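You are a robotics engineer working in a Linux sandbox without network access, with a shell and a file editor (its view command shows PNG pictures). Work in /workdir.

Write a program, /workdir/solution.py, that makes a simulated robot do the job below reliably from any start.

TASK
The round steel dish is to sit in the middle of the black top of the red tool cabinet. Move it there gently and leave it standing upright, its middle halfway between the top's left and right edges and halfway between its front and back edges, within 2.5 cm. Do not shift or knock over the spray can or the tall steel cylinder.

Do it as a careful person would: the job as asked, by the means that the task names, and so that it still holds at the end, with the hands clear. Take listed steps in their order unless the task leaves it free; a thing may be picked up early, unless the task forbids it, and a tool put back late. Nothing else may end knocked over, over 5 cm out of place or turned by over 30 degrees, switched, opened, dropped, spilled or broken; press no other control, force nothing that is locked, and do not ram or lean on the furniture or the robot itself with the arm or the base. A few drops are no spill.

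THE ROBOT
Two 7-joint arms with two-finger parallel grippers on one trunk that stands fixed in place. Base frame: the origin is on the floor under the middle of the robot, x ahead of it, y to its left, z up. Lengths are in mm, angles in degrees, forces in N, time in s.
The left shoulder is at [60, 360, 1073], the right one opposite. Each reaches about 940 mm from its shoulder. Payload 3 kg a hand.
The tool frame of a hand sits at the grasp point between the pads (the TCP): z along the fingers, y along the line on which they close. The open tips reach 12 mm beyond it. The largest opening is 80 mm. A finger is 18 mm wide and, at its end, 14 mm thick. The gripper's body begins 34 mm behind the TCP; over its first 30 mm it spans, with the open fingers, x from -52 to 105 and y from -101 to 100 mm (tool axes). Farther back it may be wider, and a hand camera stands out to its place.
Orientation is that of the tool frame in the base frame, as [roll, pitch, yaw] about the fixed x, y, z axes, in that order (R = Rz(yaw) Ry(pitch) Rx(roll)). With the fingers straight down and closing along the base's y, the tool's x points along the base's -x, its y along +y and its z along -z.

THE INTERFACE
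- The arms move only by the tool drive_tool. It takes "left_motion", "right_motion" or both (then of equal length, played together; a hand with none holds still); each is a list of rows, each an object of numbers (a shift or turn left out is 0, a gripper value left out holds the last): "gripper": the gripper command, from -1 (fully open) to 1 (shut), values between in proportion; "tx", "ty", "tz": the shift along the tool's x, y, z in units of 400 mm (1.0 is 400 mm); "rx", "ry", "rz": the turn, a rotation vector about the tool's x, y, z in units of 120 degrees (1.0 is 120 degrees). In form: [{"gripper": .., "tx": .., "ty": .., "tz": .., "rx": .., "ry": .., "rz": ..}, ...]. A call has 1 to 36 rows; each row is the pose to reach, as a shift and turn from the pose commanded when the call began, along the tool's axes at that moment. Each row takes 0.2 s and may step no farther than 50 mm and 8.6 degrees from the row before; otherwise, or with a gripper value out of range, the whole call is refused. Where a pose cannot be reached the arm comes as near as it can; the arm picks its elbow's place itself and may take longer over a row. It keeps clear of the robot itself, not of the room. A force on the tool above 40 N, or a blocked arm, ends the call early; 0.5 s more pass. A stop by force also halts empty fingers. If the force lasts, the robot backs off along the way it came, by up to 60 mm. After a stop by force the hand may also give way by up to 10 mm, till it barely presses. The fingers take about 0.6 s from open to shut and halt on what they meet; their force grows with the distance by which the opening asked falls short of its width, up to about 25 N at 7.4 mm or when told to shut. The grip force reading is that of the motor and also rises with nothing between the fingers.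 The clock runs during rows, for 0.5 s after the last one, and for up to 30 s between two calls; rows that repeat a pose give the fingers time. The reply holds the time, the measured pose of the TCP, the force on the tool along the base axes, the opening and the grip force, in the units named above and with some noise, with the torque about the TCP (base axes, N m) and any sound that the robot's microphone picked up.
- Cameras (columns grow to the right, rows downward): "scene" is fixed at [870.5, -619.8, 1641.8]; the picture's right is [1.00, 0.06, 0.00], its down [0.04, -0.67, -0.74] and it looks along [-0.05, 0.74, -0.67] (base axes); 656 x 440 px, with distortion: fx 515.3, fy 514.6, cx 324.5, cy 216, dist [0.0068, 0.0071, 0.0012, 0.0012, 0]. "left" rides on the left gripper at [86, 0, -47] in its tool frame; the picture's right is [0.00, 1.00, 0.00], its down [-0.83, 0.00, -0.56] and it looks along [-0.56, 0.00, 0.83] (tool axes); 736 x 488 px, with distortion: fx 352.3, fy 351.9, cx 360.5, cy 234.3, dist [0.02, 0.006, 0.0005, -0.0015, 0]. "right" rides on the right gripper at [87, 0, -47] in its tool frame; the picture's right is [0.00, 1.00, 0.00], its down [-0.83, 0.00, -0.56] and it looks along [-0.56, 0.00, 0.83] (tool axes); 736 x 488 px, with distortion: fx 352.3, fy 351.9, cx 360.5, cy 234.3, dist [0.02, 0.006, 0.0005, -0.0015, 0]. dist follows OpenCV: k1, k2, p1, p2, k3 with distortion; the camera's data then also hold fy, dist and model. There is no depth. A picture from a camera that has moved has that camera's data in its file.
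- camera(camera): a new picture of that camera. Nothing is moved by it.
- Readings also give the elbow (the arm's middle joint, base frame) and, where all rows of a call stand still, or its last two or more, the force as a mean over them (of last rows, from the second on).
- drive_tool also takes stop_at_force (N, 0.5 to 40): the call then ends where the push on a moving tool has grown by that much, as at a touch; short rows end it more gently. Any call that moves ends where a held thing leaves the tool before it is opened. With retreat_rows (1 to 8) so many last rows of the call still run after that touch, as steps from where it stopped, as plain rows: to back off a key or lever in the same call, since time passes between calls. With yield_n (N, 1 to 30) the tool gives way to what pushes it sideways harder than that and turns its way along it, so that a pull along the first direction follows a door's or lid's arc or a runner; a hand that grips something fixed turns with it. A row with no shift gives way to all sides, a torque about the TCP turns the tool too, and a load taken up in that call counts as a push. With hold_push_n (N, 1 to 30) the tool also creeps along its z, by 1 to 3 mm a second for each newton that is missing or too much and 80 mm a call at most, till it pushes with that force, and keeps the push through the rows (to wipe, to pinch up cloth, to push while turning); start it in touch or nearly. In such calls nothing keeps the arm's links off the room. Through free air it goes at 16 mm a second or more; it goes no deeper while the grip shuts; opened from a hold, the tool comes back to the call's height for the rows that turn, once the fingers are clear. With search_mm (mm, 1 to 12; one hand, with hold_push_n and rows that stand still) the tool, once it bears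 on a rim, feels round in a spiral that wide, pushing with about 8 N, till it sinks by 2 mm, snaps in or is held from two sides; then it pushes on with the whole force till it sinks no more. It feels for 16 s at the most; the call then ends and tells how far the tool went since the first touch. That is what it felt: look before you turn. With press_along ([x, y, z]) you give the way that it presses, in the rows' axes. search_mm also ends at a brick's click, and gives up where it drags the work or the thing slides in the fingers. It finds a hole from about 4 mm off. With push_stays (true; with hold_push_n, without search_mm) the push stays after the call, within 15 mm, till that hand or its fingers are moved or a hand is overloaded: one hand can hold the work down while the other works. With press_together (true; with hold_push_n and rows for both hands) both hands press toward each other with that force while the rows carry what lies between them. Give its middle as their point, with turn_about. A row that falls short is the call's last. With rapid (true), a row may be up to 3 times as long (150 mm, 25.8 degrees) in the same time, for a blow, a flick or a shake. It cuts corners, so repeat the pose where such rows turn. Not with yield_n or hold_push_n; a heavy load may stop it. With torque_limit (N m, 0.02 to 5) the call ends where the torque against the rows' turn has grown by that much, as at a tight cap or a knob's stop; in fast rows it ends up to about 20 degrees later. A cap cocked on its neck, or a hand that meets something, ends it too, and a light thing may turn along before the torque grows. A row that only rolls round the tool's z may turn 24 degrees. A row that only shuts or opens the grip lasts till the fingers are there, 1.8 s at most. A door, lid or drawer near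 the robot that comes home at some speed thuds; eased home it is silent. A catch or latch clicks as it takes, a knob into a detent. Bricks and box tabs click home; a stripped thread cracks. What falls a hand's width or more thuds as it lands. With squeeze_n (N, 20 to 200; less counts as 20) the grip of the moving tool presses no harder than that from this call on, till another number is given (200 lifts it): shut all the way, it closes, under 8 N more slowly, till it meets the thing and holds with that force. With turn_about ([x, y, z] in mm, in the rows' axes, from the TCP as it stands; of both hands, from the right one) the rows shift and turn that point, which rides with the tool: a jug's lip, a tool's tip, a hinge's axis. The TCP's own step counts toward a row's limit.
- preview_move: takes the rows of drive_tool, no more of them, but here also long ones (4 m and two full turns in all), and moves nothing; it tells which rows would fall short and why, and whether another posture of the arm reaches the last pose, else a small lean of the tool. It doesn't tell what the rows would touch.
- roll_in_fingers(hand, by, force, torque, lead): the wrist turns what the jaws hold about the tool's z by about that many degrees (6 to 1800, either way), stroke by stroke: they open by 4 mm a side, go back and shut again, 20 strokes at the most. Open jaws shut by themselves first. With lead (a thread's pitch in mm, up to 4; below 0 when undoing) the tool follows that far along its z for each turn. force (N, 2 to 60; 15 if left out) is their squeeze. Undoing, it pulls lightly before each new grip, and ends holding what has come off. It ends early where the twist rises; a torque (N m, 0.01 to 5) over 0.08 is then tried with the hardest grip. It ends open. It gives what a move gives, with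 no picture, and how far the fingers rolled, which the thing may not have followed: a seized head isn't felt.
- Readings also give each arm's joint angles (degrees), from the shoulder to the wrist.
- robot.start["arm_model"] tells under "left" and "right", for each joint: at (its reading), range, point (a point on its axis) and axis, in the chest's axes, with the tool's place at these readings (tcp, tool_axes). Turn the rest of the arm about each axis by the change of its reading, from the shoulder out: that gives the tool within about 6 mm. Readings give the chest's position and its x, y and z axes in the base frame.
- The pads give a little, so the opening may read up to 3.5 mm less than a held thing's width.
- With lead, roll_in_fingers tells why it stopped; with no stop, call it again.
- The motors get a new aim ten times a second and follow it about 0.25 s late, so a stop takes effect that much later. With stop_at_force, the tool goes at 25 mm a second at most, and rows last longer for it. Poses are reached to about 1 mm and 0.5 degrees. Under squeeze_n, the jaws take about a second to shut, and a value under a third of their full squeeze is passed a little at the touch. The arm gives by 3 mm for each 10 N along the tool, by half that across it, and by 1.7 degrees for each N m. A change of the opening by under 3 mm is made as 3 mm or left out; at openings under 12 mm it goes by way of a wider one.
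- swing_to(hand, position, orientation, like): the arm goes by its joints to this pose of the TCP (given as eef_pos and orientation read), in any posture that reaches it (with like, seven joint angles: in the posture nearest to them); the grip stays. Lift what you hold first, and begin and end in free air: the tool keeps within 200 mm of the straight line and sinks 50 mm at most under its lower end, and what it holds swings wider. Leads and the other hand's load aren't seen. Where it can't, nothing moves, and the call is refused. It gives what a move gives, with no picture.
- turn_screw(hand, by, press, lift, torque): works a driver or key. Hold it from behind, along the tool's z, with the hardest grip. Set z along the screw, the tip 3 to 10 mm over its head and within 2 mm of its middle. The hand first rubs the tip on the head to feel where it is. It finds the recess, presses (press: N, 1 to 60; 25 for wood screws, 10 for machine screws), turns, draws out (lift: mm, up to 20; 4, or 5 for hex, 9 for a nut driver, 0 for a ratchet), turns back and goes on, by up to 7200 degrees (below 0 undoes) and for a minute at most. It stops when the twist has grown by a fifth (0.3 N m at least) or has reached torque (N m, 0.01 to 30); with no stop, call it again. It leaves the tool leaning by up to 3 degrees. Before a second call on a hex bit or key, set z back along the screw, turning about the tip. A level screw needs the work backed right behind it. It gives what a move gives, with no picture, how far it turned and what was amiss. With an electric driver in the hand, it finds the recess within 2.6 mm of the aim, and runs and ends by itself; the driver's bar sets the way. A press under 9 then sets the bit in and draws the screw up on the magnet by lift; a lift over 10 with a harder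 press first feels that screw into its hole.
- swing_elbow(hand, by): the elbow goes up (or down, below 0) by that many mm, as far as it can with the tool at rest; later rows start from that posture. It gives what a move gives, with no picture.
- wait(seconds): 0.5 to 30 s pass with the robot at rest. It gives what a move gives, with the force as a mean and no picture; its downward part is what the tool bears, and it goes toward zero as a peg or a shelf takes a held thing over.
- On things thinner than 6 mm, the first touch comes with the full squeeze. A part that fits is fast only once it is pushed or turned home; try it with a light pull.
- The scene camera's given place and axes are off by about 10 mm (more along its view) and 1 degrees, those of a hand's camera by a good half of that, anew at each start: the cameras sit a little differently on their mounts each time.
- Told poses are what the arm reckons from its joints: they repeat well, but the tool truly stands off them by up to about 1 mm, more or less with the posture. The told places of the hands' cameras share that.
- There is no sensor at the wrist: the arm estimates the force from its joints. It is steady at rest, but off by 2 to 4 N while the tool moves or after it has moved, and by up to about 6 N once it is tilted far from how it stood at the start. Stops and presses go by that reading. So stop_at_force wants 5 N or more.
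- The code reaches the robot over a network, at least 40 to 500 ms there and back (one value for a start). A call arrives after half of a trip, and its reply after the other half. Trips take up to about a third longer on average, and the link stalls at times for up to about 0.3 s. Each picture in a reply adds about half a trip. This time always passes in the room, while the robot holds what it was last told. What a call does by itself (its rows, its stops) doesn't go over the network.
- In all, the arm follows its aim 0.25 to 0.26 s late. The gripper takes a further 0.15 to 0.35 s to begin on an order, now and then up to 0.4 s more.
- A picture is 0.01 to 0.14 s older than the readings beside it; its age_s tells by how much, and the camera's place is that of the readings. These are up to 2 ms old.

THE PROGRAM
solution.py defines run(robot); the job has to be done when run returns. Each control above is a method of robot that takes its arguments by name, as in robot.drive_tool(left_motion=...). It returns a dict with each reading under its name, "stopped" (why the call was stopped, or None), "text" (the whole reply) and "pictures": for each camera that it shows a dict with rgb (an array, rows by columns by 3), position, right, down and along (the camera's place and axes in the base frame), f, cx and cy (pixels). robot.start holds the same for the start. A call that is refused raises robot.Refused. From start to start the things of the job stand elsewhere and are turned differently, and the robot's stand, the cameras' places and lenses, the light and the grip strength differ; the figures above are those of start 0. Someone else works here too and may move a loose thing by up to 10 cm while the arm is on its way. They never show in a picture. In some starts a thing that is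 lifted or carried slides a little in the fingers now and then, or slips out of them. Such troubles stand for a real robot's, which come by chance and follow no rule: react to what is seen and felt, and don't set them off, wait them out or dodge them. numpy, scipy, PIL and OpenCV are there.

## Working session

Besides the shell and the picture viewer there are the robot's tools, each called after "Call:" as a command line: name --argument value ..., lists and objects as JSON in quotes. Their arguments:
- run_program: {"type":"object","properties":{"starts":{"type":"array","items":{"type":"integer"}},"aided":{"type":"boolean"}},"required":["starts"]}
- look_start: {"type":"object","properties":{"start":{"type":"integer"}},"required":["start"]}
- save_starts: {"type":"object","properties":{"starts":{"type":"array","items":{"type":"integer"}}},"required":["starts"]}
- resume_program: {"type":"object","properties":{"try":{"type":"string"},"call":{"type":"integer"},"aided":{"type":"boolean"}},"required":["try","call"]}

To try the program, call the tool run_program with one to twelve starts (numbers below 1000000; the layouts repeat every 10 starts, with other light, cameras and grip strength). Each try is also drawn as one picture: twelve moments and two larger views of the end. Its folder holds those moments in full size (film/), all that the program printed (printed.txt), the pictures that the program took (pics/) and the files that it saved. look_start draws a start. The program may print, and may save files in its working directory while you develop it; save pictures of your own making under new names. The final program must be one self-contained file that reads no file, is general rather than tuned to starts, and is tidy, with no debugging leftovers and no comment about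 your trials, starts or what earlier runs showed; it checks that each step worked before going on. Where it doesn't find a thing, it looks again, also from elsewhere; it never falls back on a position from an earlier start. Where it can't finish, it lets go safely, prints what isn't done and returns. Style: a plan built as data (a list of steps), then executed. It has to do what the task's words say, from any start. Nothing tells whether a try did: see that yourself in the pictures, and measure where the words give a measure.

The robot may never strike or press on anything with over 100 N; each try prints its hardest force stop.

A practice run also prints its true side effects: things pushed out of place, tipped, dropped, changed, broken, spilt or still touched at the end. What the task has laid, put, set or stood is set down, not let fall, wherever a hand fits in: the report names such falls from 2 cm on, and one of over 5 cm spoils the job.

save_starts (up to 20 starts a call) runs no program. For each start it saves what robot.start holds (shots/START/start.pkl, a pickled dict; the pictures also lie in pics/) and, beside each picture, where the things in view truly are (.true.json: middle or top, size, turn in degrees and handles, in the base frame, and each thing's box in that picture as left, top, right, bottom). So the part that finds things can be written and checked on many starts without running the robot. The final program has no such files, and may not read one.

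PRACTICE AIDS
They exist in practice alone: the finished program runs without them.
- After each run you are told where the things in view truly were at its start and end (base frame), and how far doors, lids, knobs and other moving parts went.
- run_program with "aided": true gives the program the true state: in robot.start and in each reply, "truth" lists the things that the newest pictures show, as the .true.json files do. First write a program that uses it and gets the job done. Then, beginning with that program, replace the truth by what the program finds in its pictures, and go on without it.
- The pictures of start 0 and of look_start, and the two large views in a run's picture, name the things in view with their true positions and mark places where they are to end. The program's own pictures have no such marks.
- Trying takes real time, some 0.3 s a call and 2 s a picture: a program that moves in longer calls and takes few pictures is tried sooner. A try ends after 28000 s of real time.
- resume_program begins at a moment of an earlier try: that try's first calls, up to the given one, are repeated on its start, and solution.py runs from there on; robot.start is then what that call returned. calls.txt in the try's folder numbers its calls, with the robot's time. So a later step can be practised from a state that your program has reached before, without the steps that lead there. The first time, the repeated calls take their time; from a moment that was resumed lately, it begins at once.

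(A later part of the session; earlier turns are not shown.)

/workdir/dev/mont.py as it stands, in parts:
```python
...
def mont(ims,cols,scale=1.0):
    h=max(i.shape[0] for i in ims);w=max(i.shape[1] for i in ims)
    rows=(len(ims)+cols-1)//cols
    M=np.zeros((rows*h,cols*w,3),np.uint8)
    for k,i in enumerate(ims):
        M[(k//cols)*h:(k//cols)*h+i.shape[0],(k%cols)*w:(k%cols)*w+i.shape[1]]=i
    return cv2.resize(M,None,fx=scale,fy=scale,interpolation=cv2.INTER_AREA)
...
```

View /workdir/dev/z.png

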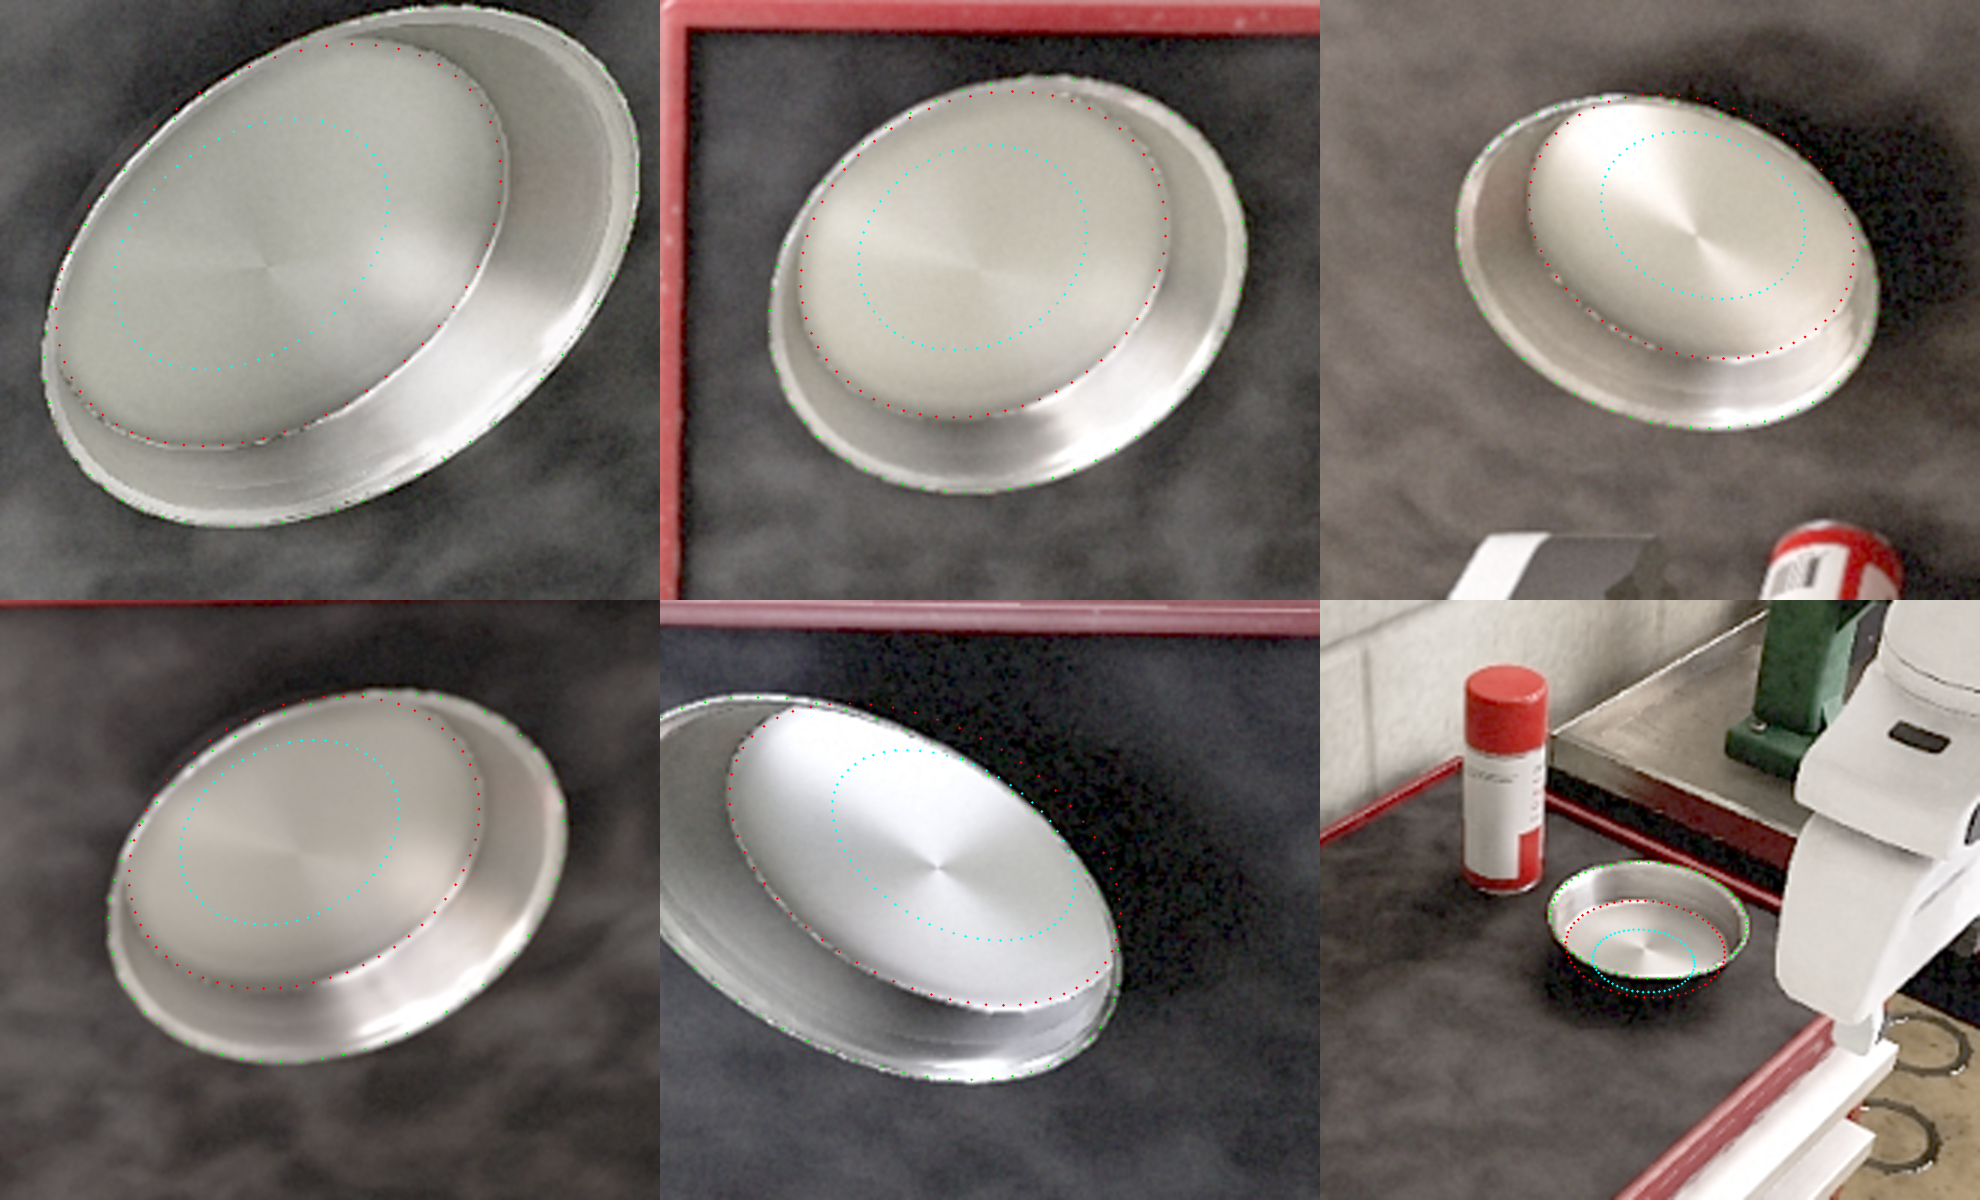

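```bash
cd /workdir; cat > solution.py <<'E'
import numpy as np, pickle
from scipy.spatial.transform import Rotation as Rot
Z=np.array([0,0,1.])
def run(robot):
    S={'r':robot.start,'n':0}
    def pose(h):
        r=S['r'];return np.array(r[h+'_eef_pos']),Rot.from_euler('xyz',r[h+'_orientation'],degrees=True).as_matrix()
    def rows(h,p,R,n,g=None):
        p0,R0=pose(h);d=R0.T@(p-p0)/400;w=Rot.from_matrix(R0.T@R).as_rotvec(degrees=True)/120
        out=[]
        for k in range(1,n+1):
            t=k/n;o=dict(zip(['tx','ty','tz','rx','ry','rz'],map(float,np.r_[d*t,w*t])))
            if g is not None:o['gripper']=g
            out.append(o)
        return out
    def need(h,p,R,v):
        p0,R0=pose(h);return int(max(1,np.ceil(np.linalg.norm(p-p0)/v),np.ceil(np.degrees(Rot.from_matrix(R0.T@R).magnitude())/8)))
    def show(tag,h='left'):
        r=S['r'];print(tag,r['time'],r['stopped'],r[h+'_eef_pos'],r[h+'_orientation'],'F',r[h+'_ft_force'],'T',r[h+'_wrist_torque'],'w',r[h+'_width'],r[h+'_grasp_force'],r[h+'_joint angles'],list(r.get('pictures',{})))
    def go(tag,T,g=None,v=40,**kw):
        n=max(need(h,*T[h],v) for h in T)
        S['r']=robot.drive_tool(**{h+'_motion':rows(h,*T[h],n,g) for h in T},**kw)
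        for h in T: show(tag,h)
    def look(cams=('scene','left','right')):
        for c in cams:
            r=robot.camera(camera=c)
            pickle.dump(r,open(f"r{S['n']:02d}_{c}.pkl",'wb'))
            if c=='scene':
                tr=r['truth']; tr=tr['things'] if isinstance(tr,dict) else tr
                print('   truth',[(t['name'],t.get('centre'),t.get('tilt'),t.get('foot_top_z')) for t in tr if 'dish' in t['name']])
                for t in tr:
                    if 'dish' in t['name']: S['dish']=np.array(t['centre'])
        S['n']+=1
        return r
    print(robot.start['truth'])
    tr=robot.start['truth']; tr=tr['things'] if isinstance(tr,dict) else tr
    top=np.array([t for t in tr if t['name']=='tool cabinet top'][0]['top'])
    D=np.diag([-1.,1,-1])
    def view(yaw,pitch): return Rot.from_euler('ZY',[yaw,pitch],degrees=True).as_matrix()@D
    go('survey',{'left':(top+[-190,40,380],view(0,6)),'right':(np.array([520,-250,1300.]),view(45,0))})
    r=look(); print(r['text']); print({k:v for k,v in r.items() if k not in('pictures','text','truth')})
    dish=S['dish']
    u=np.array([60,360,0.])-(dish+top)/2;u[2]=0;u/=np.linalg.norm(u)
    a=np.radians(15)
    z=-(np.cos(a)*Z+np.sin(a)*u);y=np.cos(a)*u-np.sin(a)*Z;R=np.c_[np.cross(y,z),y,z]
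    def gp(c): return np.r_[c[:2],top[2]+42-11]+u*68
    pv=robot.preview_move(left_motion=rows('left',gp(dish),R,3)+rows('left',gp(dish)+[300,0,0],R,1));print(pv)
    go('hover',{'left':(gp(dish)+[0,0,180],R)},g=-1);look()
    dish=S['dish']
    go('pre',{'left':(gp(dish)-z*50,R)},g=0,v=25);look()
    dish=S['dish']
    go('down',{'left':(gp(dish),R)},v=10,stop_at_force=8);look()
    go('shut',{'left':(gp(dish),R)},g=1);print(S['r']['text']);S['r']=robot.wait(seconds=0.5);show('wait');look()
    go('lift',{'left':(gp(dish)+[0,0,30],R)},v=5);S['r']=robot.wait(seconds=0.5);show('wait');look()
    go('carry',{'left':(gp(top)+[0,0,30],R)},v=12);print(S['r']['text']);look()
    go('lower',{'left':(gp(top)+[0,0,-6],R)},v=3,stop_at_force=6);print(S['r']['text']);look()
    go('open',{'left':pose('left')},g=0);look(('scene',))
    go('out',{'left':(gp(top)-z*50,R)},v=15)
    go('up',{'left':(gp(top)+[0,0,180],R)});look()
E
```

```text
(no output)
```

Call:
run_program --starts '[0,3]' --aided true

```text
start 0: the program ran to its end; ended at 29 s after 42 calls; force stops 0; side effects: none; picture: runs/002_start0/film.png
truly, at the start (base frame, mm): steel parts dish middle [826.0, -40.0, 981.0], turned 82.0 degrees; tool cabinet top top [850.0, 100.0, 960.0], turned -90.0 degrees; penetrating oil can middle [1009.0, 33.0, 1041.0], turned -103.0 degrees; bush drift middle [780.0, 299.0, 1017.0], turned 24.0 degrees; lid middle [1009.0, 33.0, 1113.0], turned -103.0 degrees; top tool cabinet drawer middle [751.0, 100.0, 872.0], slid to 0.0 (shut 0.0, open 375.0)
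truly, at the end (base frame, mm): steel parts dish middle [854.0, 106.0, 981.0], turned 87.0 degrees; tool cabinet top top [850.0, 100.0, 960.0], turned -90.0 degrees; penetrating oil can middle [1009.0, 33.0, 1041.0], turned -103.0 degrees; bush drift middle [780.0, 299.0, 1017.0], turned 24.0 degrees; lid middle [1009.0, 33.0, 1113.0], turned -103.0 degrees; top tool cabinet drawer middle [751.0, 100.0, 872.0], slid to 0.0 (shut 0.0, open 375.0); second tool cabinet drawer middle [751.0, 100.0, 779.0], slid to 0.0 (shut 0.0, open 375.0)
truly, parts that move: top tool cabinet drawer slides from 0 (shut) to 375 (open) mm: 0 at the start, 0 to 0 on the way, 0 at the end; second tool cabinet drawer slides from 0 (shut) to 375 (open) mm: 0 at the start, 0 to 0 on the way, 0 at the end; third tool cabinet drawer slides from 0 (shut) to 375 (open) mm: 0 at the start, 0 to 0 on the way, 0 at the end; fourth tool cabinet drawer slides from 0 (shut) to 375 (open) mm: 0 at the start, 0 to 0 on the way, 0 at the end
49.9, 82.5]
left_elbow: [291.0, 281.1, 1290.2]
right_eef_pos: [520.0, -249.8, 1300.1]
right_orientation: [-180.0, -0.1, -135.0]
right_ft_force: [-0.2, 0.1, -0.4]
right_wrist_torque: [0.05, 0.04, -0.01]
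right_width: 79.9
right_grasp_force: 0.0
right_joint angles: [10.8, -13.3, 2.3, 99.5, 0.5, 93.9, -32.0]
right_elbow: [67.0, -354.8, 1399.0]
left joints allow a turn about the tool's z of: [320.0, -40.0]
chest position: [-0.0, 0.1, 1072.9]
chest axes: [[1.0, 0.0, -0.0001], [0.0, 1.0, 0.0], [0.0001, 0.0, 1.0]]
   truth [('steel parts dish', [853.0, 106.0, 996.0], 6, [964.0, 1027.0])]
lower 24.1 stopped in row 8 (left hand): the force on the tool changed by as much as was asked; the commanded pose now lies on the row's line, as far along as the tool got [787.9, 127.0, 1005.1] [-164.4, 0.0, -112.7] F [0.9, 1.4, 0.5] T [0.04, 0.15, 0.09] w 4.1 25.1 [19.9, 34.3, -3.0, 83.6, 4.2, 46.7, 82.5] []
time: 24.1
left_eef_pos: [787.9, 127.0, 1005.1]
left_orientation: [-164.4, 0.0, -112.7]
left_ft_force: [0.9, 1.4, 0.5]
left_wrist_torque: [0.04, 0.15, 0.09]
left_width: 4.1
left_grasp_force: 25.1
left_joint angles: [19.9, 34.3, -3.0, 83.6, 4.2, 46.7, 82.5]
left_elbow: [293.0, 280.2, 1288.0]
right_eef_pos: [520.0, -249.9, 1300.1]
right_orientation: [-180.0, -0.1, -135.0]
right_ft_force: [-0.6, -0.3, -1.1]
right_wrist_torque: [0.02, 0.08, 0.02]
right_width: 79.9
right_grasp_force: 0.1
right_joint angles: [10.8, -13.3, 2.3, 99.5, 0.5, 93.9, -32.0]
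right_elbow: [67.0, -354.8, 1399.0]
left joints allow a turn about the tool's z of: [320.0, -40.0]
chest position: [-0.1, 0.1, 1072.9]
chest axes: [[1.0, 0.0, 0.0], [0.0, 1.0, 0.0], [0.0, 0.0, 1.0]]
stopped in row 8 (left hand): the force on the tool changed by as much as was asked; the commanded pose now lies on the row's line, as far along as the tool got
   truth [('steel parts dish', [855.0, 105.0, 984.0], 4, [956.0, 1011.0])]
open 25.8 None [788.0, 127.0, 1005.2] [-164.8, -0.2, -113.2] F [0.0, 0.3, -0.7] T [0.01, 0.05, 0.25] w 40.0 0.1 [19.6, 34.5, -2.7, 83.1, 4.4, 47.5, 81.8] []
   truth [('steel parts dish', [854.0, 106.0, 981.0], 0, [960.0, 1002.0])]
out 27.2 None [775.2, 131.1, 1039.8] [-165.0, 0.2, -112.7] F [1.1, 0.4, 0.6] T [0.03, 0.06, 0.13] w 40.0 0.0 [20.2, 30.1, -3.3, 85.0, 3.6, 50.0, 82.9] []
up 28.6 None [787.6, 127.1, 1170.6] [-165.1, 0.3, -113.1] F [1.5, 1.8, 0.6] T [-0.04, 0.12, 0.28] w 40.0 0.0 [19.8, 31.7, -3.5, 63.3, 3.3, 70.2, 83.2] []
   truth [('steel parts dish', [854.0, 106.0, 981.0], 0, [960.0, 1002.0])]

start 3: the program ran to its end; ended at 35 s after 42 calls; force stops 0; side effects: none; picture: runs/002_start3/film.png
truly, at the start (base frame, mm): steel parts dish middle [658.0, -28.0, 981.0], turned 147.0 degrees; tool cabinet top top [800.0, 200.0, 960.0], turned -90.0 degrees; penetrating oil can middle [982.0, 59.0, 1041.0], turned -66.0 degrees; bush drift middle [877.0, 451.0, 1017.0], turned 135.0 degrees; top tool cabinet drawer middle [701.0, 200.0, 872.0], slid to 0.0 (shut 0.0, open 375.0)
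truly, at the end (base frame, mm): steel parts dish middle [797.0, 198.0, 981.0], turned 145.0 degrees; tool cabinet top top [800.0, 200.0, 960.0], turned -90.0 degrees; penetrating oil can middle [982.0, 59.0, 1041.0], turned -66.0 degrees; bush drift middle [877.0, 451.0, 1017.0], turned 135.0 degrees; lid middle [982.0, 59.0, 1113.0], turned -66.0 degrees; top tool cabinet drawer middle [701.0, 200.0, 872.0], slid to 0.0 (shut 0.0, open 375.0); press ram middle [750.0, -470.0, 1133.0], slid to -0.0 (shut 0.0, open 45.0); second tool cabinet drawer middle [701.0, 200.0, 779.0], slid to 0.0 (shut 0.0, open 375.0)
truly, parts that move: top tool cabinet drawer slides from 0 (shut) to 375 (open) mm: 0 at the start, 0 to 0 on the way, 0 at the end; press ram slides from 0 (shut) to 45 (open) mm: -0 at the start, -0 to -0 on the way, -0 at the end; second tool cabinet drawer slides from 0 (shut) to 375 (open) mm: 0 at the start, 0 to 0 on the way, 0 at the end; third tool cabinet drawer slides from 0 (shut) to 375 (open) mm: 0 at the start, 0 to 0 on the way, 0 at the end; fourth tool cabinet drawer slides from 0 (shut) to 375 (open) mm: 0 at the start, 0 to 0 on the way, 0 at the end
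t_elbow: [246.1, 334.2, 1341.2]
right_eef_pos: [520.0, -249.0, 1299.9]
right_orientation: [-180.0, -0.1, -134.9]
right_ft_force: [-0.2, 0.3, -0.7]
right_wrist_torque: [-0.09, -0.13, -0.04]
right_width: 79.9
right_grasp_force: 0.0
right_joint angles: [20.0, -13.3, -5.4, 99.4, -1.3, 94.0, -30.4]
right_elbow: [68.9, -364.9, 1398.9]
left joints allow a turn about the tool's z of: [320.0, -50.0]
chest position: [-0.1, 0.0, 1073.0]
chest axes: [[1.0, 0.0, 0.0], [0.0, 1.0, 0.0], [0.0, 0.0, 1.0]]
   truth [('steel parts dish', [798.0, 197.0, 1007.0], 4, [980.0, 1034.0])]
lower 29.3 stopped in row 12 (left hand): the force on the tool changed by as much as was asked; the commanded pose now lies on the row's line, as far along as the tool got [737.2, 225.6, 996.4] [-164.0, 0.0, -112.3] F [-1.6, 0.8, -1.0] T [-0.01, 0.0, -0.02] w 2.7 23.6 [5.2, 21.7, 6.1, 105.3, 1.5, 37.5, 77.1] []
time: 29.3
left_eef_pos: [737.2, 225.6, 996.4]
left_orientation: [-164.0, 0.0, -112.3]
left_ft_force: [-1.6, 0.8, -1.0]
left_wrist_torque: [-0.01, 0.0, -0.02]
left_width: 2.7
left_grasp_force: 23.6
left_joint angles: [5.2, 21.7, 6.1, 105.3, 1.5, 37.5, 77.1]
left_elbow: [251.9, 333.9, 1336.1]
right_eef_pos: [520.0, -248.9, 1300.0]
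right_orientation: [-180.0, -0.1, -134.9]
right_ft_force: [0.1, 0.3, -0.9]
right_wrist_torque: [-0.09, -0.09, -0.05]
right_width: 79.9
right_grasp_force: 0.1
right_joint angles: [20.0, -13.3, -5.4, 99.4, -1.3, 94.0, -30.4]
right_elbow: [68.9, -364.9, 1398.9]
left joints allow a turn about the tool's z of: [320.0, -50.0]
chest position: [-0.1, 0.1, 1073.0]
chest axes: [[1.0, 0.0, 0.0], [0.0, 1.0, -0.0001], [0.0, 0.0001, 1.0]]
stopped in row 12 (left hand): the force on the tool changed by as much as was asked; the commanded pose now lies on the row's line, as far along as the tool got
   truth [('steel parts dish', [798.0, 197.0, 983.0], 3, [958.0, 1009.0])]
open 31.2 None [737.5, 225.2, 996.3] [-164.7, 0.1, -112.3] F [-1.1, -0.2, 0.0] T [0.07, -0.03, 0.07] w 39.8 0.0 [5.4, 22.0, 5.9, 104.6, 1.2, 38.5, 77.4] []
   truth [('steel parts dish', [797.0, 198.0, 981.0], 0, [960.0, 1002.0])]
out 32.8 None [725.5, 230.6, 1039.0] [-165.2, 0.3, -112.3] F [-0.6, 0.7, -0.6] T [-0.26, 0.02, -0.12] w 39.8 0.1 [5.2, 17.1, 5.8, 105.0, 1.5, 43.5, 77.3] []
up 34.2 None [737.5, 226.4, 1171.5] [-165.3, -0.4, -112.3] F [-1.4, 0.0, -1.1] T [-0.1, -0.24, 0.14] w 39.8 0.1 [5.5, 15.0, 5.7, 88.2, 2.0, 62.6, 77.8] []
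   truth [('steel parts dish', [797.0, 198.0, 981.0], 0, [960.0, 1002.0])]
```

```bash
cd /workdir; ls runs/002_start0 runs/002_start0/pics; grep -v -E '^(left|right)_|^chest|^time' runs/002_start0/printed.txt | cut -c1-1500; echo; grep -v -E '^(left|right)_|^chest|^time' runs/002_start3/printed.txt | cut -c1-300; cat runs/002_start0/calls.txt | cut -c1-150
```

```text
runs/002_start0:
calls.txt
film
film.png
pics
printed.txt
r00_left.pkl
r00_right.pkl
r00_scene.pkl
r01_left.pkl
r01_right.pkl
r01_scene.pkl
r02_left.pkl
r02_right.pkl
r02_scene.pkl
r03_left.pkl
r03_right.pkl
r03_scene.pkl
r04_left.pkl
r04_right.pkl
r04_scene.pkl
r05_left.pkl
r05_right.pkl
r05_scene.pkl
r06_left.pkl
r06_right.pkl
r06_scene.pkl
r07_left.pkl
r07_right.pkl
r07_scene.pkl
r08_scene.pkl
r09_left.pkl
r09_right.pkl
r09_scene.pkl
solution.py

runs/002_start0/pics:
000_left.json
000_left.png
000_right.json
000_right.png
000_scene.json
000_scene.png
002_scene.json
002_scene.png
003_left.json
003_left.png
004_right.json
004_right.png
007_scene.json
007_scene.png
008_left.json
008_left.png
009_right.json
009_right.png
011_scene.json
011_scene.png
012_left.json
012_left.png
013_right.json
013_right.png
015_scene.json
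015_scene.png
016_left.json
016_left.png
017_right.json
017_right.png
020_scene.json
020_scene.png
021_left.json
021_left.png
022_right.json
022_right.png
025_scene.json
025_scene.png
026_left.json
026_left.png
027_right.json
027_right.png
029_scene.json
029_scene.png
030_left.json
030_left.png
031_right.json
031_right.png
033_scene.json
033_scene.png
034_left.json
034_left.png
035_right.json
035_right.png
037_scene.json
037_scene.png
040_scene.json
040_scene.png
041_left.json
041_left.png
042_right.json
042_right.png
[{'name': 'steel parts dish', 'centre': [826.0, -40.0, 981.0], 'size': [150.0, 146.0, 42.0], 'yaw': 82.0, 'tilt': 0, 'foot_top_z': [960.0, 1002.0]}, {'name': 'tool cabinet top', 'top': [850.0, 100.0, 960.0], 'size': [656.0, 436.0], 'yaw': -90.0}, {'name': 'penetrating oil can', 'centre': [1009.0, 33.0, 1041.0], 'size': [66.0, 66.0, 162.0], 'yaw': -103.0, 'tilt': 0, 'foot_top_z': [960.0, 1121.0]}, {'name': 'bush drift', 'centre': [780.0, 299.0, 1017.0], 'size': [46.0, 46.0, 115.0], 'yaw': 24.0, 'tilt': 0, 'foot_top_z': [960.0, 1075.0]}, {'name': 'lid', 'centre': [1009.0, 33.0, 1113.0], 'size': [66.0, 66.0, 46.0], 'yaw': -103.0, 'tilt': 0, 'foot_top_z': [1090.0, 1136.0]}, {'name': 'top tool cabinet drawer', 'centre': [751.0, 100.0, 872.0], 'handles': [[588.0, 100.0, 912.0]], 'moves': 'slides', 'axis': [-1.0, 0.0, 0.0], 'now': 0.0, 'shut_open': [0.0, 375.0]}]
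survey 2.0 None [643.2, 156.2, 1326.7] [180.0, -5.0, -179.8] F [-0.9, 0.6, 2.5] T [0.17, -0.2, 0.08] w 79.9 0.0 [15.8, 35.2, 7.8, 26.4, -3.1, 123.3, 21.0] []
survey 2.0 None [519.8, -249.7, 1300.0] [179.9, -0.2, -135.0] F [0.7, 0.5, 0.1] T [0.12, 0.21, -0.05] w 79.9 0.1 [10.8, -13.3, 2.3, 99.5, 0.5, 94.0, -31.9] []
   truth [('steel parts dish', [826.0, -40.0, 981.0], 0, [960.0, 1002.0])]
taken
{'stopped': None, 'taken': ''}
{'stopped': None, 'text': 'left hand would fall short: row 4 (row 4: the arm is stretched; short by 237.0 mm and 0.0 degrees; no clear posture reaches the last pose from here)', 'left hand would fall short': 'row 4 (row 4: the arm is stretched; short by 237.0 mm and 0.0 degrees; no clear posture reaches the last pose from here)', 'truth': [{'name': 'steel parts dish', 'centre': [826.0, -40.0, 981.0], 'size': [150.0, 146.0, 42.0], 'yaw': 82.0, 'tilt': 0, 'foot_top_z': [960.0, 1002.0]}, {'name': 'tool cabinet top', 'top': [850.0, 100.0, 960.0], 'size': [656.0, 436.0], 'yaw': -90.0}, {'name': 'penetrating oil can', 'centre': [1009.0, 33.0, 1041.0], 'size': [66.0, 66.0, 162.0], 'yaw': -103.0, 'tilt': 0, 'foot_top_z': [960.0, 1121.0]}, {'name': 'bush drift', 'centre': [780.0, 299.0, 1017.0], 'size': [46.0, 46.0, 115.0], 'yaw': 24.0, 'tilt': 0, 'foot_top_z': [960.0, 1075.0]}, {'name': 'lid', 'centre': [1009.0, 33.0, 1113.0], 'size': [66.0, 66.0, 46.0], 'yaw': -103.0, 'tilt': 0, 'foot_top_z': [1090.0, 1136.0]}], 'pictures': {}}
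hover 5.5 None [762.2, -13.9, 1171.5] [-164.7, 0.1, -113.1] F [0.2, 2.5, -0.1] T [-0.21, -0.06, 0.18] w 79.9 0.0 [29.4, 43.5, -2.1, 43.5, 0.1, 77.8, 94.9] []
   truth [('steel parts dish', [826.0, -40.0, 981.0], 0, [960.0, 1002.0])]
pre 7.8 None [750.9, -8.1, 1040.2] [-165.2, -0.1, -113.3] F [-0.1, 0.4, 0.9] T [0.15, -0.08, 0.14] w 40.0 0.1 [29.8, 37.2, -2.2, 73.3, 0.2, 54.9, 94.9] []
   truth [('steel parts dish', [826.0, -40.0, 981.0], 0, [960.0, 1002.0])]
down 11.0 None [763.4, -12.9, 990.5] [-165.3, -0.1, -112.8] F [-0.8, 2.3, -0.3] T [0.06, -0.22, 0.11] w 40.0 0.1 [29.8, 42.6, -2.3, 71.6, 0.4, 51.2, 95.2] []
   truth [('steel parts dish', [826.0, -40.0, 981.0], 0, [960.0, 1002.0])]
shut 12.8 None [763.5, -15.5, 993.2] [-164.0, 0.1, -113.3] F [-1.5, 0.2, 2.6] T [-0.22, -0.42, -0.25] w 5.2 25.0 [30.0, 42.0, -2.4, 72.7, 0.1, 49.5, 95.1] []
left joints allow a turn about the tool's z of: [320.0, -30.0]
wait 13.9 None [763.6, -15.5, 993.2] [-164.0, 0.1, -113.3] F [-1.4, 0.1, 2.6] T [-0.22, -0.45, -0.25] w 5.2 24.7 [30.0, 42.0, -2.4, 72.7, 0.1, 49.4, 95.0] []
   truth [('steel parts dish', [827.0, -41.0, 982.0], 1, [959.0, 1005.0])]
lift 16.3 None [763.4, -11.8, 1018.3] [-165.7, 0.1, -112.7] F [0.7, 0.9, -3.0] T [0.04, 0.25, 0.14] w 4.4 25.0 [29.8, 41.4, -2.5, 69.2, 0.3, 55.2, 95.3] []
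wait 17.4 None [763.4, -11.9, 1018.5] [-165.7, 0.1, -112.7] F [0.6, 0.9, -3.1] T [0.04, 0.25, 0.15] w 4.4 25.1 [29.8, 41.4, -2.5, 69.2, 0.3, 55.1, 95.3] []
   truth [('steel parts dish', [827.0, -35.0, 1003.0], 6, [974.0, 1031.0])]
carry 21.1 None [786.8, 126.6, 1021.3] [-165.3, -0.2, -112.8] F [-0.9, 1.0, -3.1] T [-0.02, 0.09, 0.07] w 4.1 24.8 [19.8, 33.7, -2.9, 81.9, 4.1, 49.9, 82.5] []
left joints allow a turn about the tool's z of: [320.0, -40.0]
   truth [('steel parts dish', [853.0, 106.0, 996.0], 6, [964.0, 1027.0])]
lower 24.1 stopped in row 8 (left hand): the force on the tool changed by as much as was asked; the commanded pose now lies on the row's line, as far along as the tool got [787.9, 127.0, 1005.1] [-164.4, 0.0, -112.7] F [0.9, 1.4, 0.5] T [0.04, 0.15, 0.09] w 4.1 25.1 [19.9, 34.3, -3.0, 83.6, 4.2, 46.7, 82.5] []
left joints allow a turn about the tool's z of: [320.0, -40.0]
stopped in row 8 (left hand): the force on the tool changed by as much as was asked; the commanded pose now lies on the row's line, as far along as the tool got
   truth [('steel parts dish', [855.0, 105.0, 984.0], 4, [956.0, 1011.0])]
open 25.8 None [788.0, 127.0, 1005.2] [-164.8, -0.2, -113.2] F [0.0, 0.3, -0.7] T [0.01, 0.05, 0.25] w 40.0 0.1 [19.6, 34.5, -2.7, 83.1, 4.4, 47.5, 81.8] []
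   truth [('steel parts dish', [854.0, 106.0, 981.0], 0, [960.0, 1002.0])]
out 27.2 None [775.2, 131.1, 1039.8] [-165.0, 0.2, -112.7] F [1.1, 0.4, 0.6] T [0.03, 0.06, 0.13] w 40.0 0.0 [20.2, 30.1, -3.3, 85.0, 3.6, 50.0, 82.9] []
up 28.6 None [787.6, 127.1, 1170.6] [-165.1, 0.3, -113.1] F [1.5, 1.8, 0.6] T [-0.04, 0.12, 0.28] w 40.0 0.0 [19.8, 31.7, -3.5, 63.3, 3.3, 70.2, 83.2] []
   truth [('steel parts dish', [854.0, 106.0, 981.0], 0, [960.0, 1002.0])]

[{'name': 'steel parts dish', 'centre': [658.0, -28.0, 981.0], 'size': [150.0, 146.0, 42.0], 'yaw': 147.0, 'tilt': 0, 'foot_top_z': [960.0, 1002.0]}, {'name': 'tool cabinet top', 'top': [800.0, 200.0, 960.0], 'size': [656.0, 436.0], 'yaw': -90.0}, {'name': 'penetrating oil can', 'centre': [982.0, 59
survey 2.6 None [609.9, 240.9, 1341.3] [179.9, -5.8, -179.9] F [-0.9, -0.7, -0.5] T [0.09, -0.19, 0.02] w 79.9 0.1 [8.1, 13.7, 4.8, 58.5, 0.1, 113.5, 12.9] []
survey 2.6 None [520.0, -249.0, 1300.0] [-180.0, -0.1, -135.0] F [0.1, 0.5, -0.5] T [-0.12, -0.09, -0.09] w 79.9 0.1 [20.0, -13.3, -5.4, 99.4, -1.3, 94.0, -30.4] []
   truth [('steel parts dish', [658.0, -28.0, 981.0], 0, [960.0, 1002.0])]
taken
{'stopped': None, 'taken': ''}
{'stopped': None, 'text': 'left hand would fall short: row 4 (row 4: the arm is stretched; short by 63.0 mm and 0.0 degrees; no clear posture reaches the last pose from here)', 'left hand would fall short': 'row 4 (row 4: the arm is stretched; short by 63.0 mm and 0.0 degrees; no clear posture reach
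hover 6.4 None [594.8, -2.5, 1170.1] [-165.4, -0.1, -112.3] F [-1.3, -0.5, 0.1] T [0.01, -0.11, -0.2] w 79.9 0.0 [23.0, 6.7, 12.5, 99.7, -5.4, 59.5, 105.2] []
   truth [('steel parts dish', [658.0, -28.0, 981.0], 0, [960.0, 1002.0])]
pre 9.6 None [583.3, 2.1, 1039.6] [-164.7, -0.2, -112.2] F [-0.7, 0.6, -0.8] T [-0.11, -0.08, -0.03] w 40.1 0.0 [23.3, 9.9, 12.0, 115.4, -8.0, 40.2, 108.1] []
   truth [('steel parts dish', [708.0, -9.0, 981.0], 0, [960.0, 1002.0])]
down 14.0 None [645.4, 16.6, 990.8] [-165.1, 0.2, -112.3] F [-1.2, -0.2, -0.7] T [-0.17, -0.24, -0.06] w 40.1 0.0 [21.6, 20.8, 9.8, 107.5, -9.4, 37.6, 104.7] []
   truth [('steel parts dish', [708.0, -9.0, 981.0], 0, [960.0, 1002.0])]
shut 15.9 None [646.1, 17.7, 992.8] [-164.2, -0.2, -111.7] F [0.4, 1.6, 1.2] T [-0.34, -0.73, 0.32] w 3.4 23.4 [21.5, 20.3, 9.7, 108.1, -9.2, 36.4, 105.1] []
left joints allow a turn about the tool's z of: [340.0, -20.0]
wait 17.0 None [646.1, 17.6, 992.8] [-164.2, -0.2, -111.7] F [0.3, 1.8, 1.2] T [-0.36, -0.72, 0.31] w 3.4 22.8 [21.5, 20.3, 9.7, 108.2, -9.2, 36.4, 105.1] []
   truth [('steel parts dish', [708.0, -10.0, 982.0], 1, [959.0, 1005.0])]
lift 19.4 None [644.0, 15.5, 1019.0] [-165.8, 0.0, -112.6] F [-1.1, 0.4, -4.0] T [-0.19, 0.15, -0.18] w 2.7 22.8 [21.3, 18.8, 10.4, 105.7, -7.9, 42.0, 103.4] []
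wait 20.6 None [644.0, 15.6, 1018.8] [-165.8, 0.0, -112.6] F [-1.3, 0.5, -4.0] T [-0.21, 0.14, -0.18] w 2.7 22.9 [21.3, 18.8, 10.4, 105.7, -7.9, 42.0, 103.4] []
   truth [('steel parts dish', [704.0, -13.0, 1003.0], 5, [975.0, 1031.0])]
carry 25.8 None [738.0, 225.4, 1021.3] [-165.0, 0.0, -112.3] F [-2.0, -0.6, -3.8] T [-0.01, -0.14, -0.03] w 2.7 23.5 [5.2, 20.4, 6.1, 102.9, 1.2, 42.1, 77.5] []
left joints allow a turn about the tool's z of: [320.0, -50.0]
   truth [('steel parts dish', [798.0, 197.0, 1007.0], 4, [980.0, 1034.0])]
lower 29.3 stopped in row 12 (left hand): the force on the tool changed by as much as was asked; the commanded pose now lies on the row's line, as far along as the tool got [737.2, 225.6, 996.4] [-164.0, 0.0, -112.3] F [-1.6, 0.8, -1.0] T [-0.01, 0.0, -0.02] w 2.7 23.6 [5.2, 21.7, 6.1, 105.3, 1.5, 3
left joints allow a turn about the tool's z of: [320.0, -50.0]
stopped in row 12 (left hand): the force on the tool changed by as much as was asked; the commanded pose now lies on the row's line, as far along as the tool got
   truth [('steel parts dish', [798.0, 197.0, 983.0], 3, [958.0, 1009.0])]
open 31.2 None [737.5, 225.2, 996.3] [-164.7, 0.1, -112.3] F [-1.1, -0.2, 0.0] T [0.07, -0.03, 0.07] w 39.8 0.0 [5.4, 22.0, 5.9, 104.6, 1.2, 38.5, 77.4] []
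   truth [('steel parts dish', [797.0, 198.0, 981.0], 0, [960.0, 1002.0])]
out 32.8 None [725.5, 230.6, 1039.0] [-165.2, 0.3, -112.3] F [-0.6, 0.7, -0.6] T [-0.26, 0.02, -0.12] w 39.8 0.1 [5.2, 17.1, 5.8, 105.0, 1.5, 43.5, 77.3] []
up 34.2 None [737.5, 226.4, 1171.5] [-165.3, -0.4, -112.3] F [-1.4, 0.0, -1.1] T [-0.1, -0.24, 0.14] w 39.8 0.1 [5.5, 15.0, 5.7, 88.2, 2.0, 62.6, 77.8] []
   truth [('steel parts dish', [797.0, 198.0, 981.0], 0, [960.0, 1002.0])]
1 2.0 s drive_tool
2 2.2 s camera
3 2.3 s camera
4 2.5 s camera
5 2.7 s preview_move
6 5.5 s drive_tool
7 5.6 s camera
8 5.7 s camera
9 5.9 s camera
10 7.8 s drive_tool
11 7.9 s camera
12 8.1 s camera
13 8.3 s camera
14 11.0 s drive_tool
15 11.1 s camera
16 11.3 s camera
17 11.4 s camera
18 12.8 s drive_tool
19 13.9 s wait
20 14.1 s camera
21 14.2 s camera
22 14.4 s camera
23 16.3 s drive_tool
24 17.4 s wait
25 17.5 s camera
26 17.7 s camera
27 17.9 s camera
28 21.1 s drive_tool
29 21.2 s camera
30 21.4 s camera
31 21.5 s camera
32 24.1 s drive_tool
33 24.2 s camera
34 24.4 s camera
35 24.6 s camera
36 25.8 s drive_tool
37 25.9 s camera
38 27.2 s drive_tool
39 28.6 s drive_tool
40 28.8 s camera
41 28.9 s camera
42 29.1 s camera
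```

View /workdir/runs/002_start0/film.png

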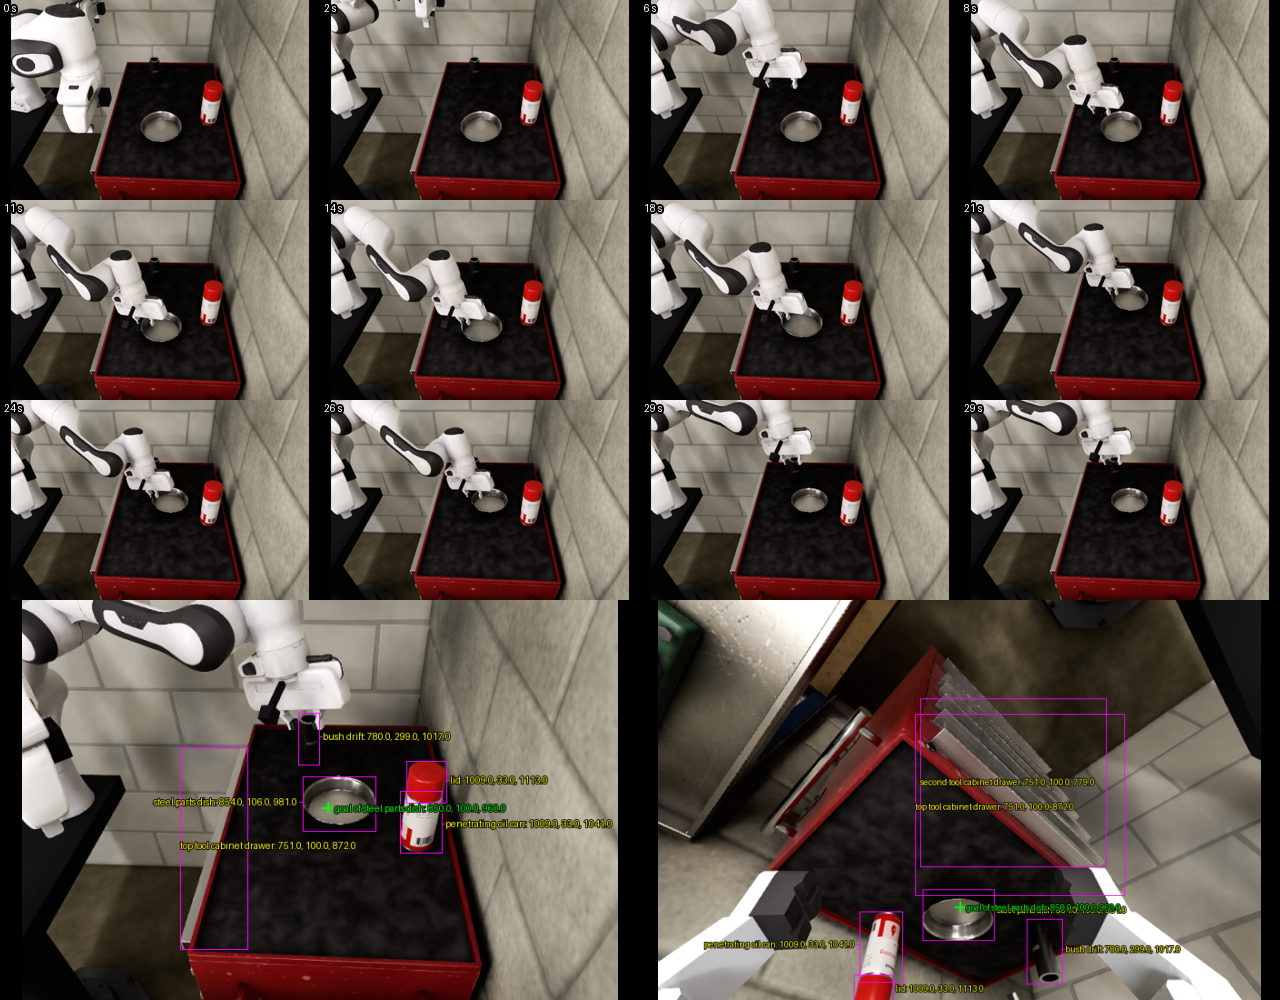

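```bash
cd /workdir; python3 -c "
import pickle,cv2,numpy as np
from dev.mont import mont
ims=[]
for n in [0,1,2,3,5,6]:
  for c in ['scene','left','right']:
    ims.append(pickle.load(open(f'runs/002_start3/r{n:02d}_{c}.pkl','rb'))['pictures'][c]['rgb'][:,:,::-1])
cv2.imwrite('dev/z.png',mont(ims,3,.68))
"
```

```text
(no output)
```

View /workdir/dev/z.png

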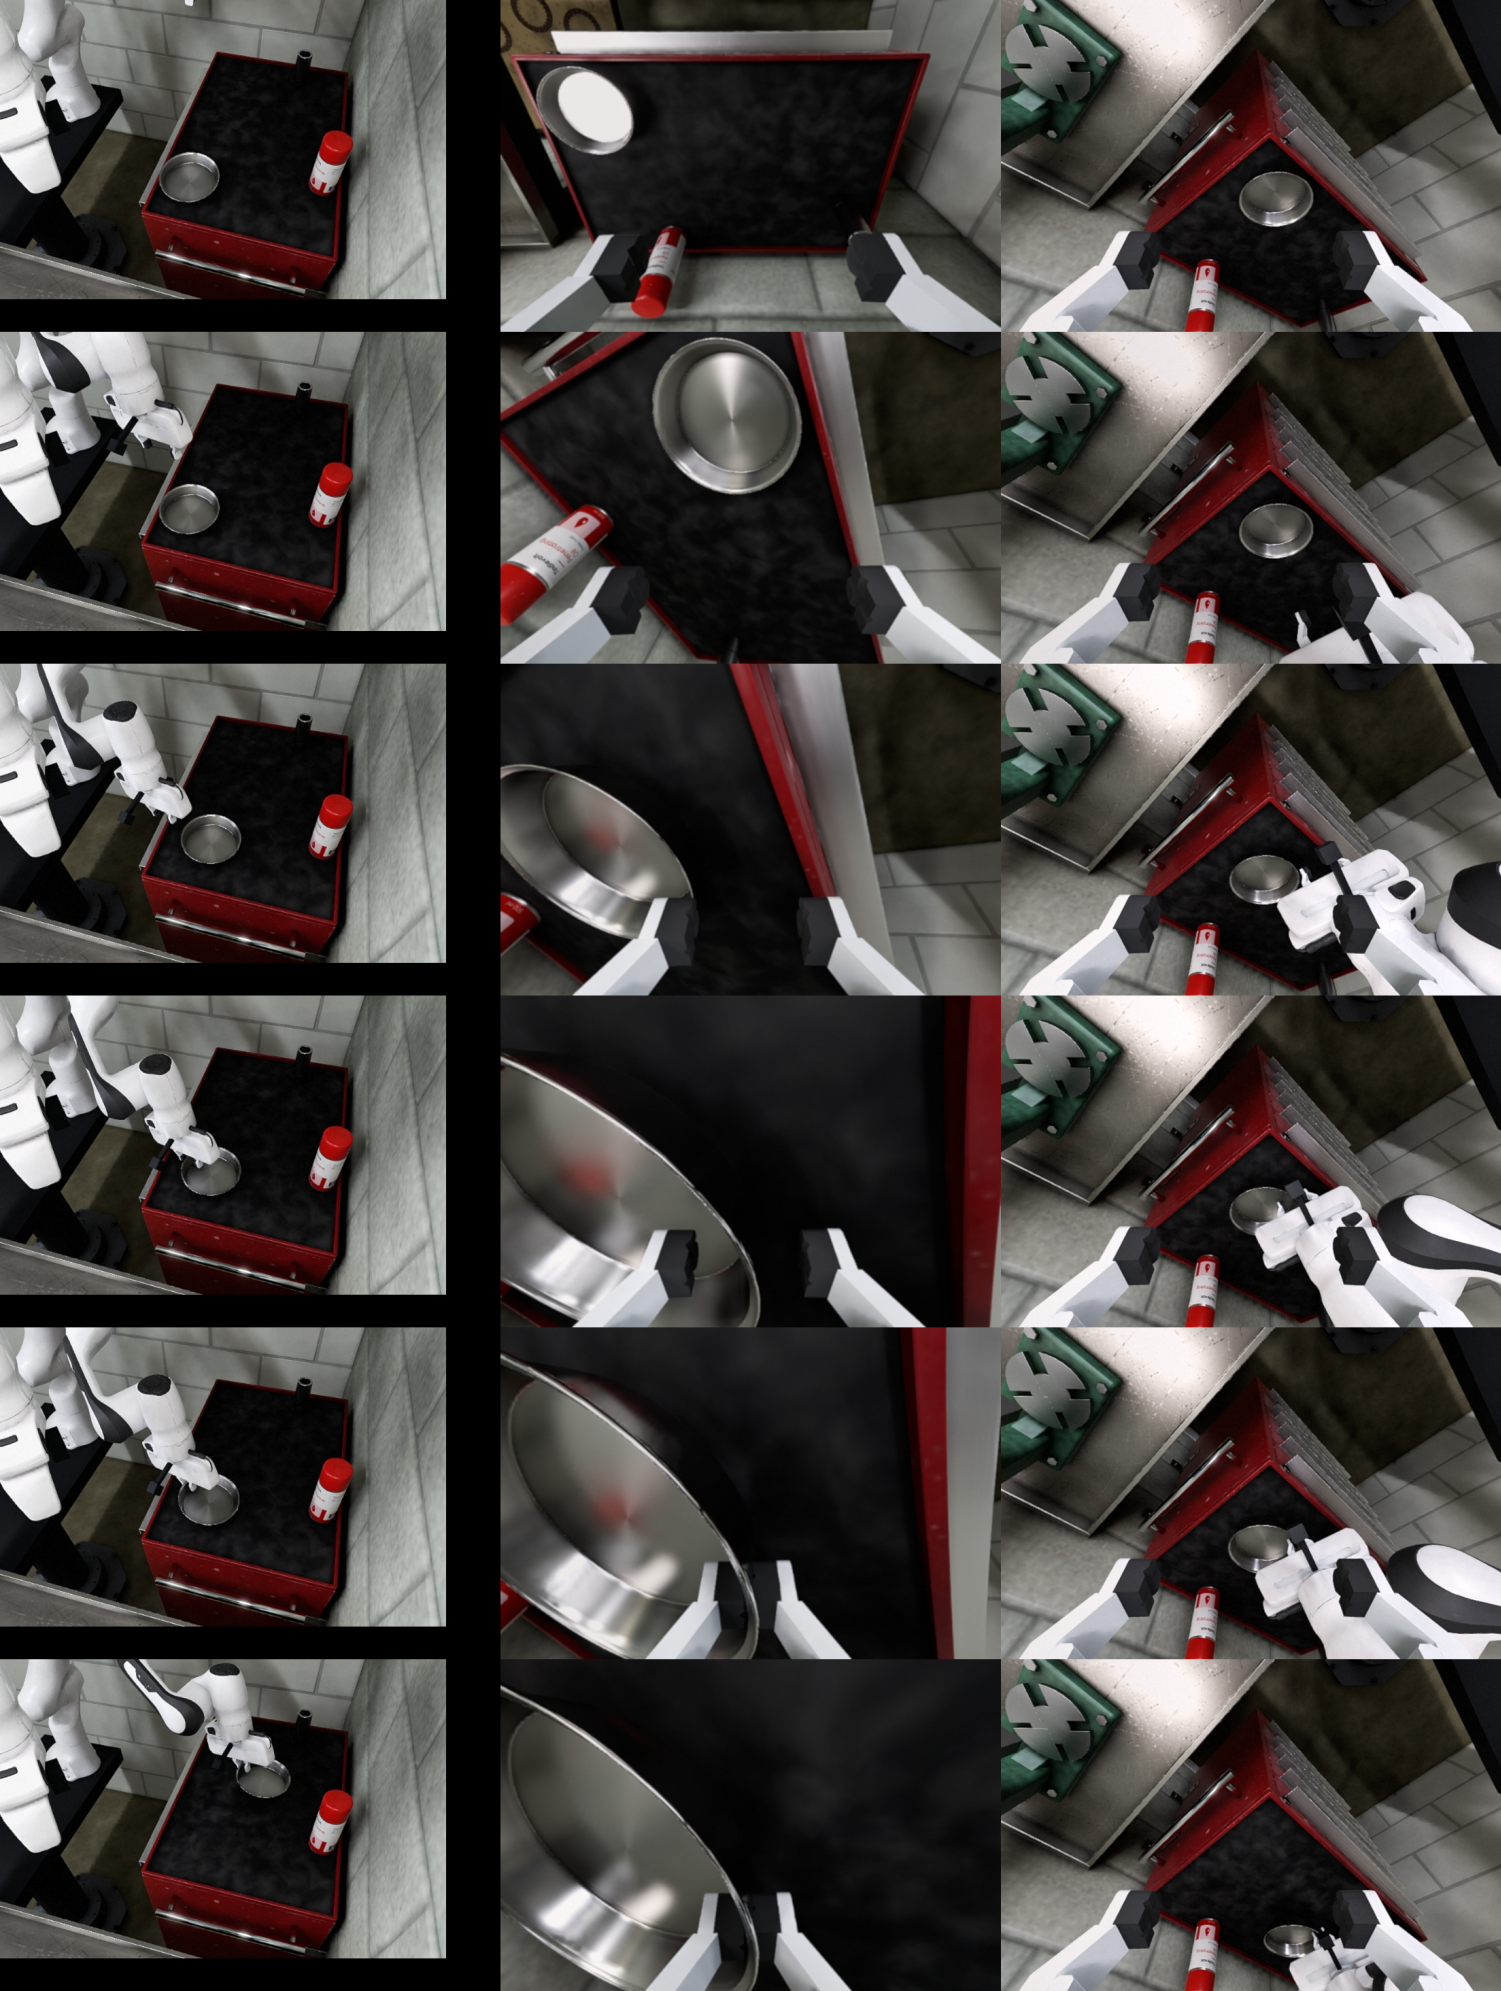

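```bash
cd /workdir; python3 -c "
import pickle,cv2,numpy as np
from dev.mont import mont
L=lambda n,c,s=3: pickle.load(open(f'runs/002_start{s}/r{n:02d}_{c}.pkl','rb'))['pictures'][c]['rgb'][:,:,::-1]
S=lambda s,c: pickle.load(open(f'shots/{s}/start.pkl','rb'))['pictures'][c]['rgb'][:,:,::-1]
cr=[L(1,'left')[70:170,0:100],L(0,'left')[60:160,550:650],L(0,'scene')[60:160,280:380],L(0,'scene')[320:420,430:530],S(9,'left')[50:150,550:650],S(10,'left')[300:400,420:520],S(4,'right')[310:410,270:370],S(7,'scene')[200:300,80:180],L(3,'left')[100:200,636:736],L(2,'left')[50:150,340:440],S(11,'scene')[320:420,460:560],S(19,'right')[0:100,400:500]]
cv2.imwrite('dev/z.png',mont([cv2.resize((255*(c/255.)**.6).astype(np.uint8),None,fx=5,fy=5,interpolation=cv2.INTER_NEAREST) for c in cr],4,.9))
"
```

```text
(no output)
```

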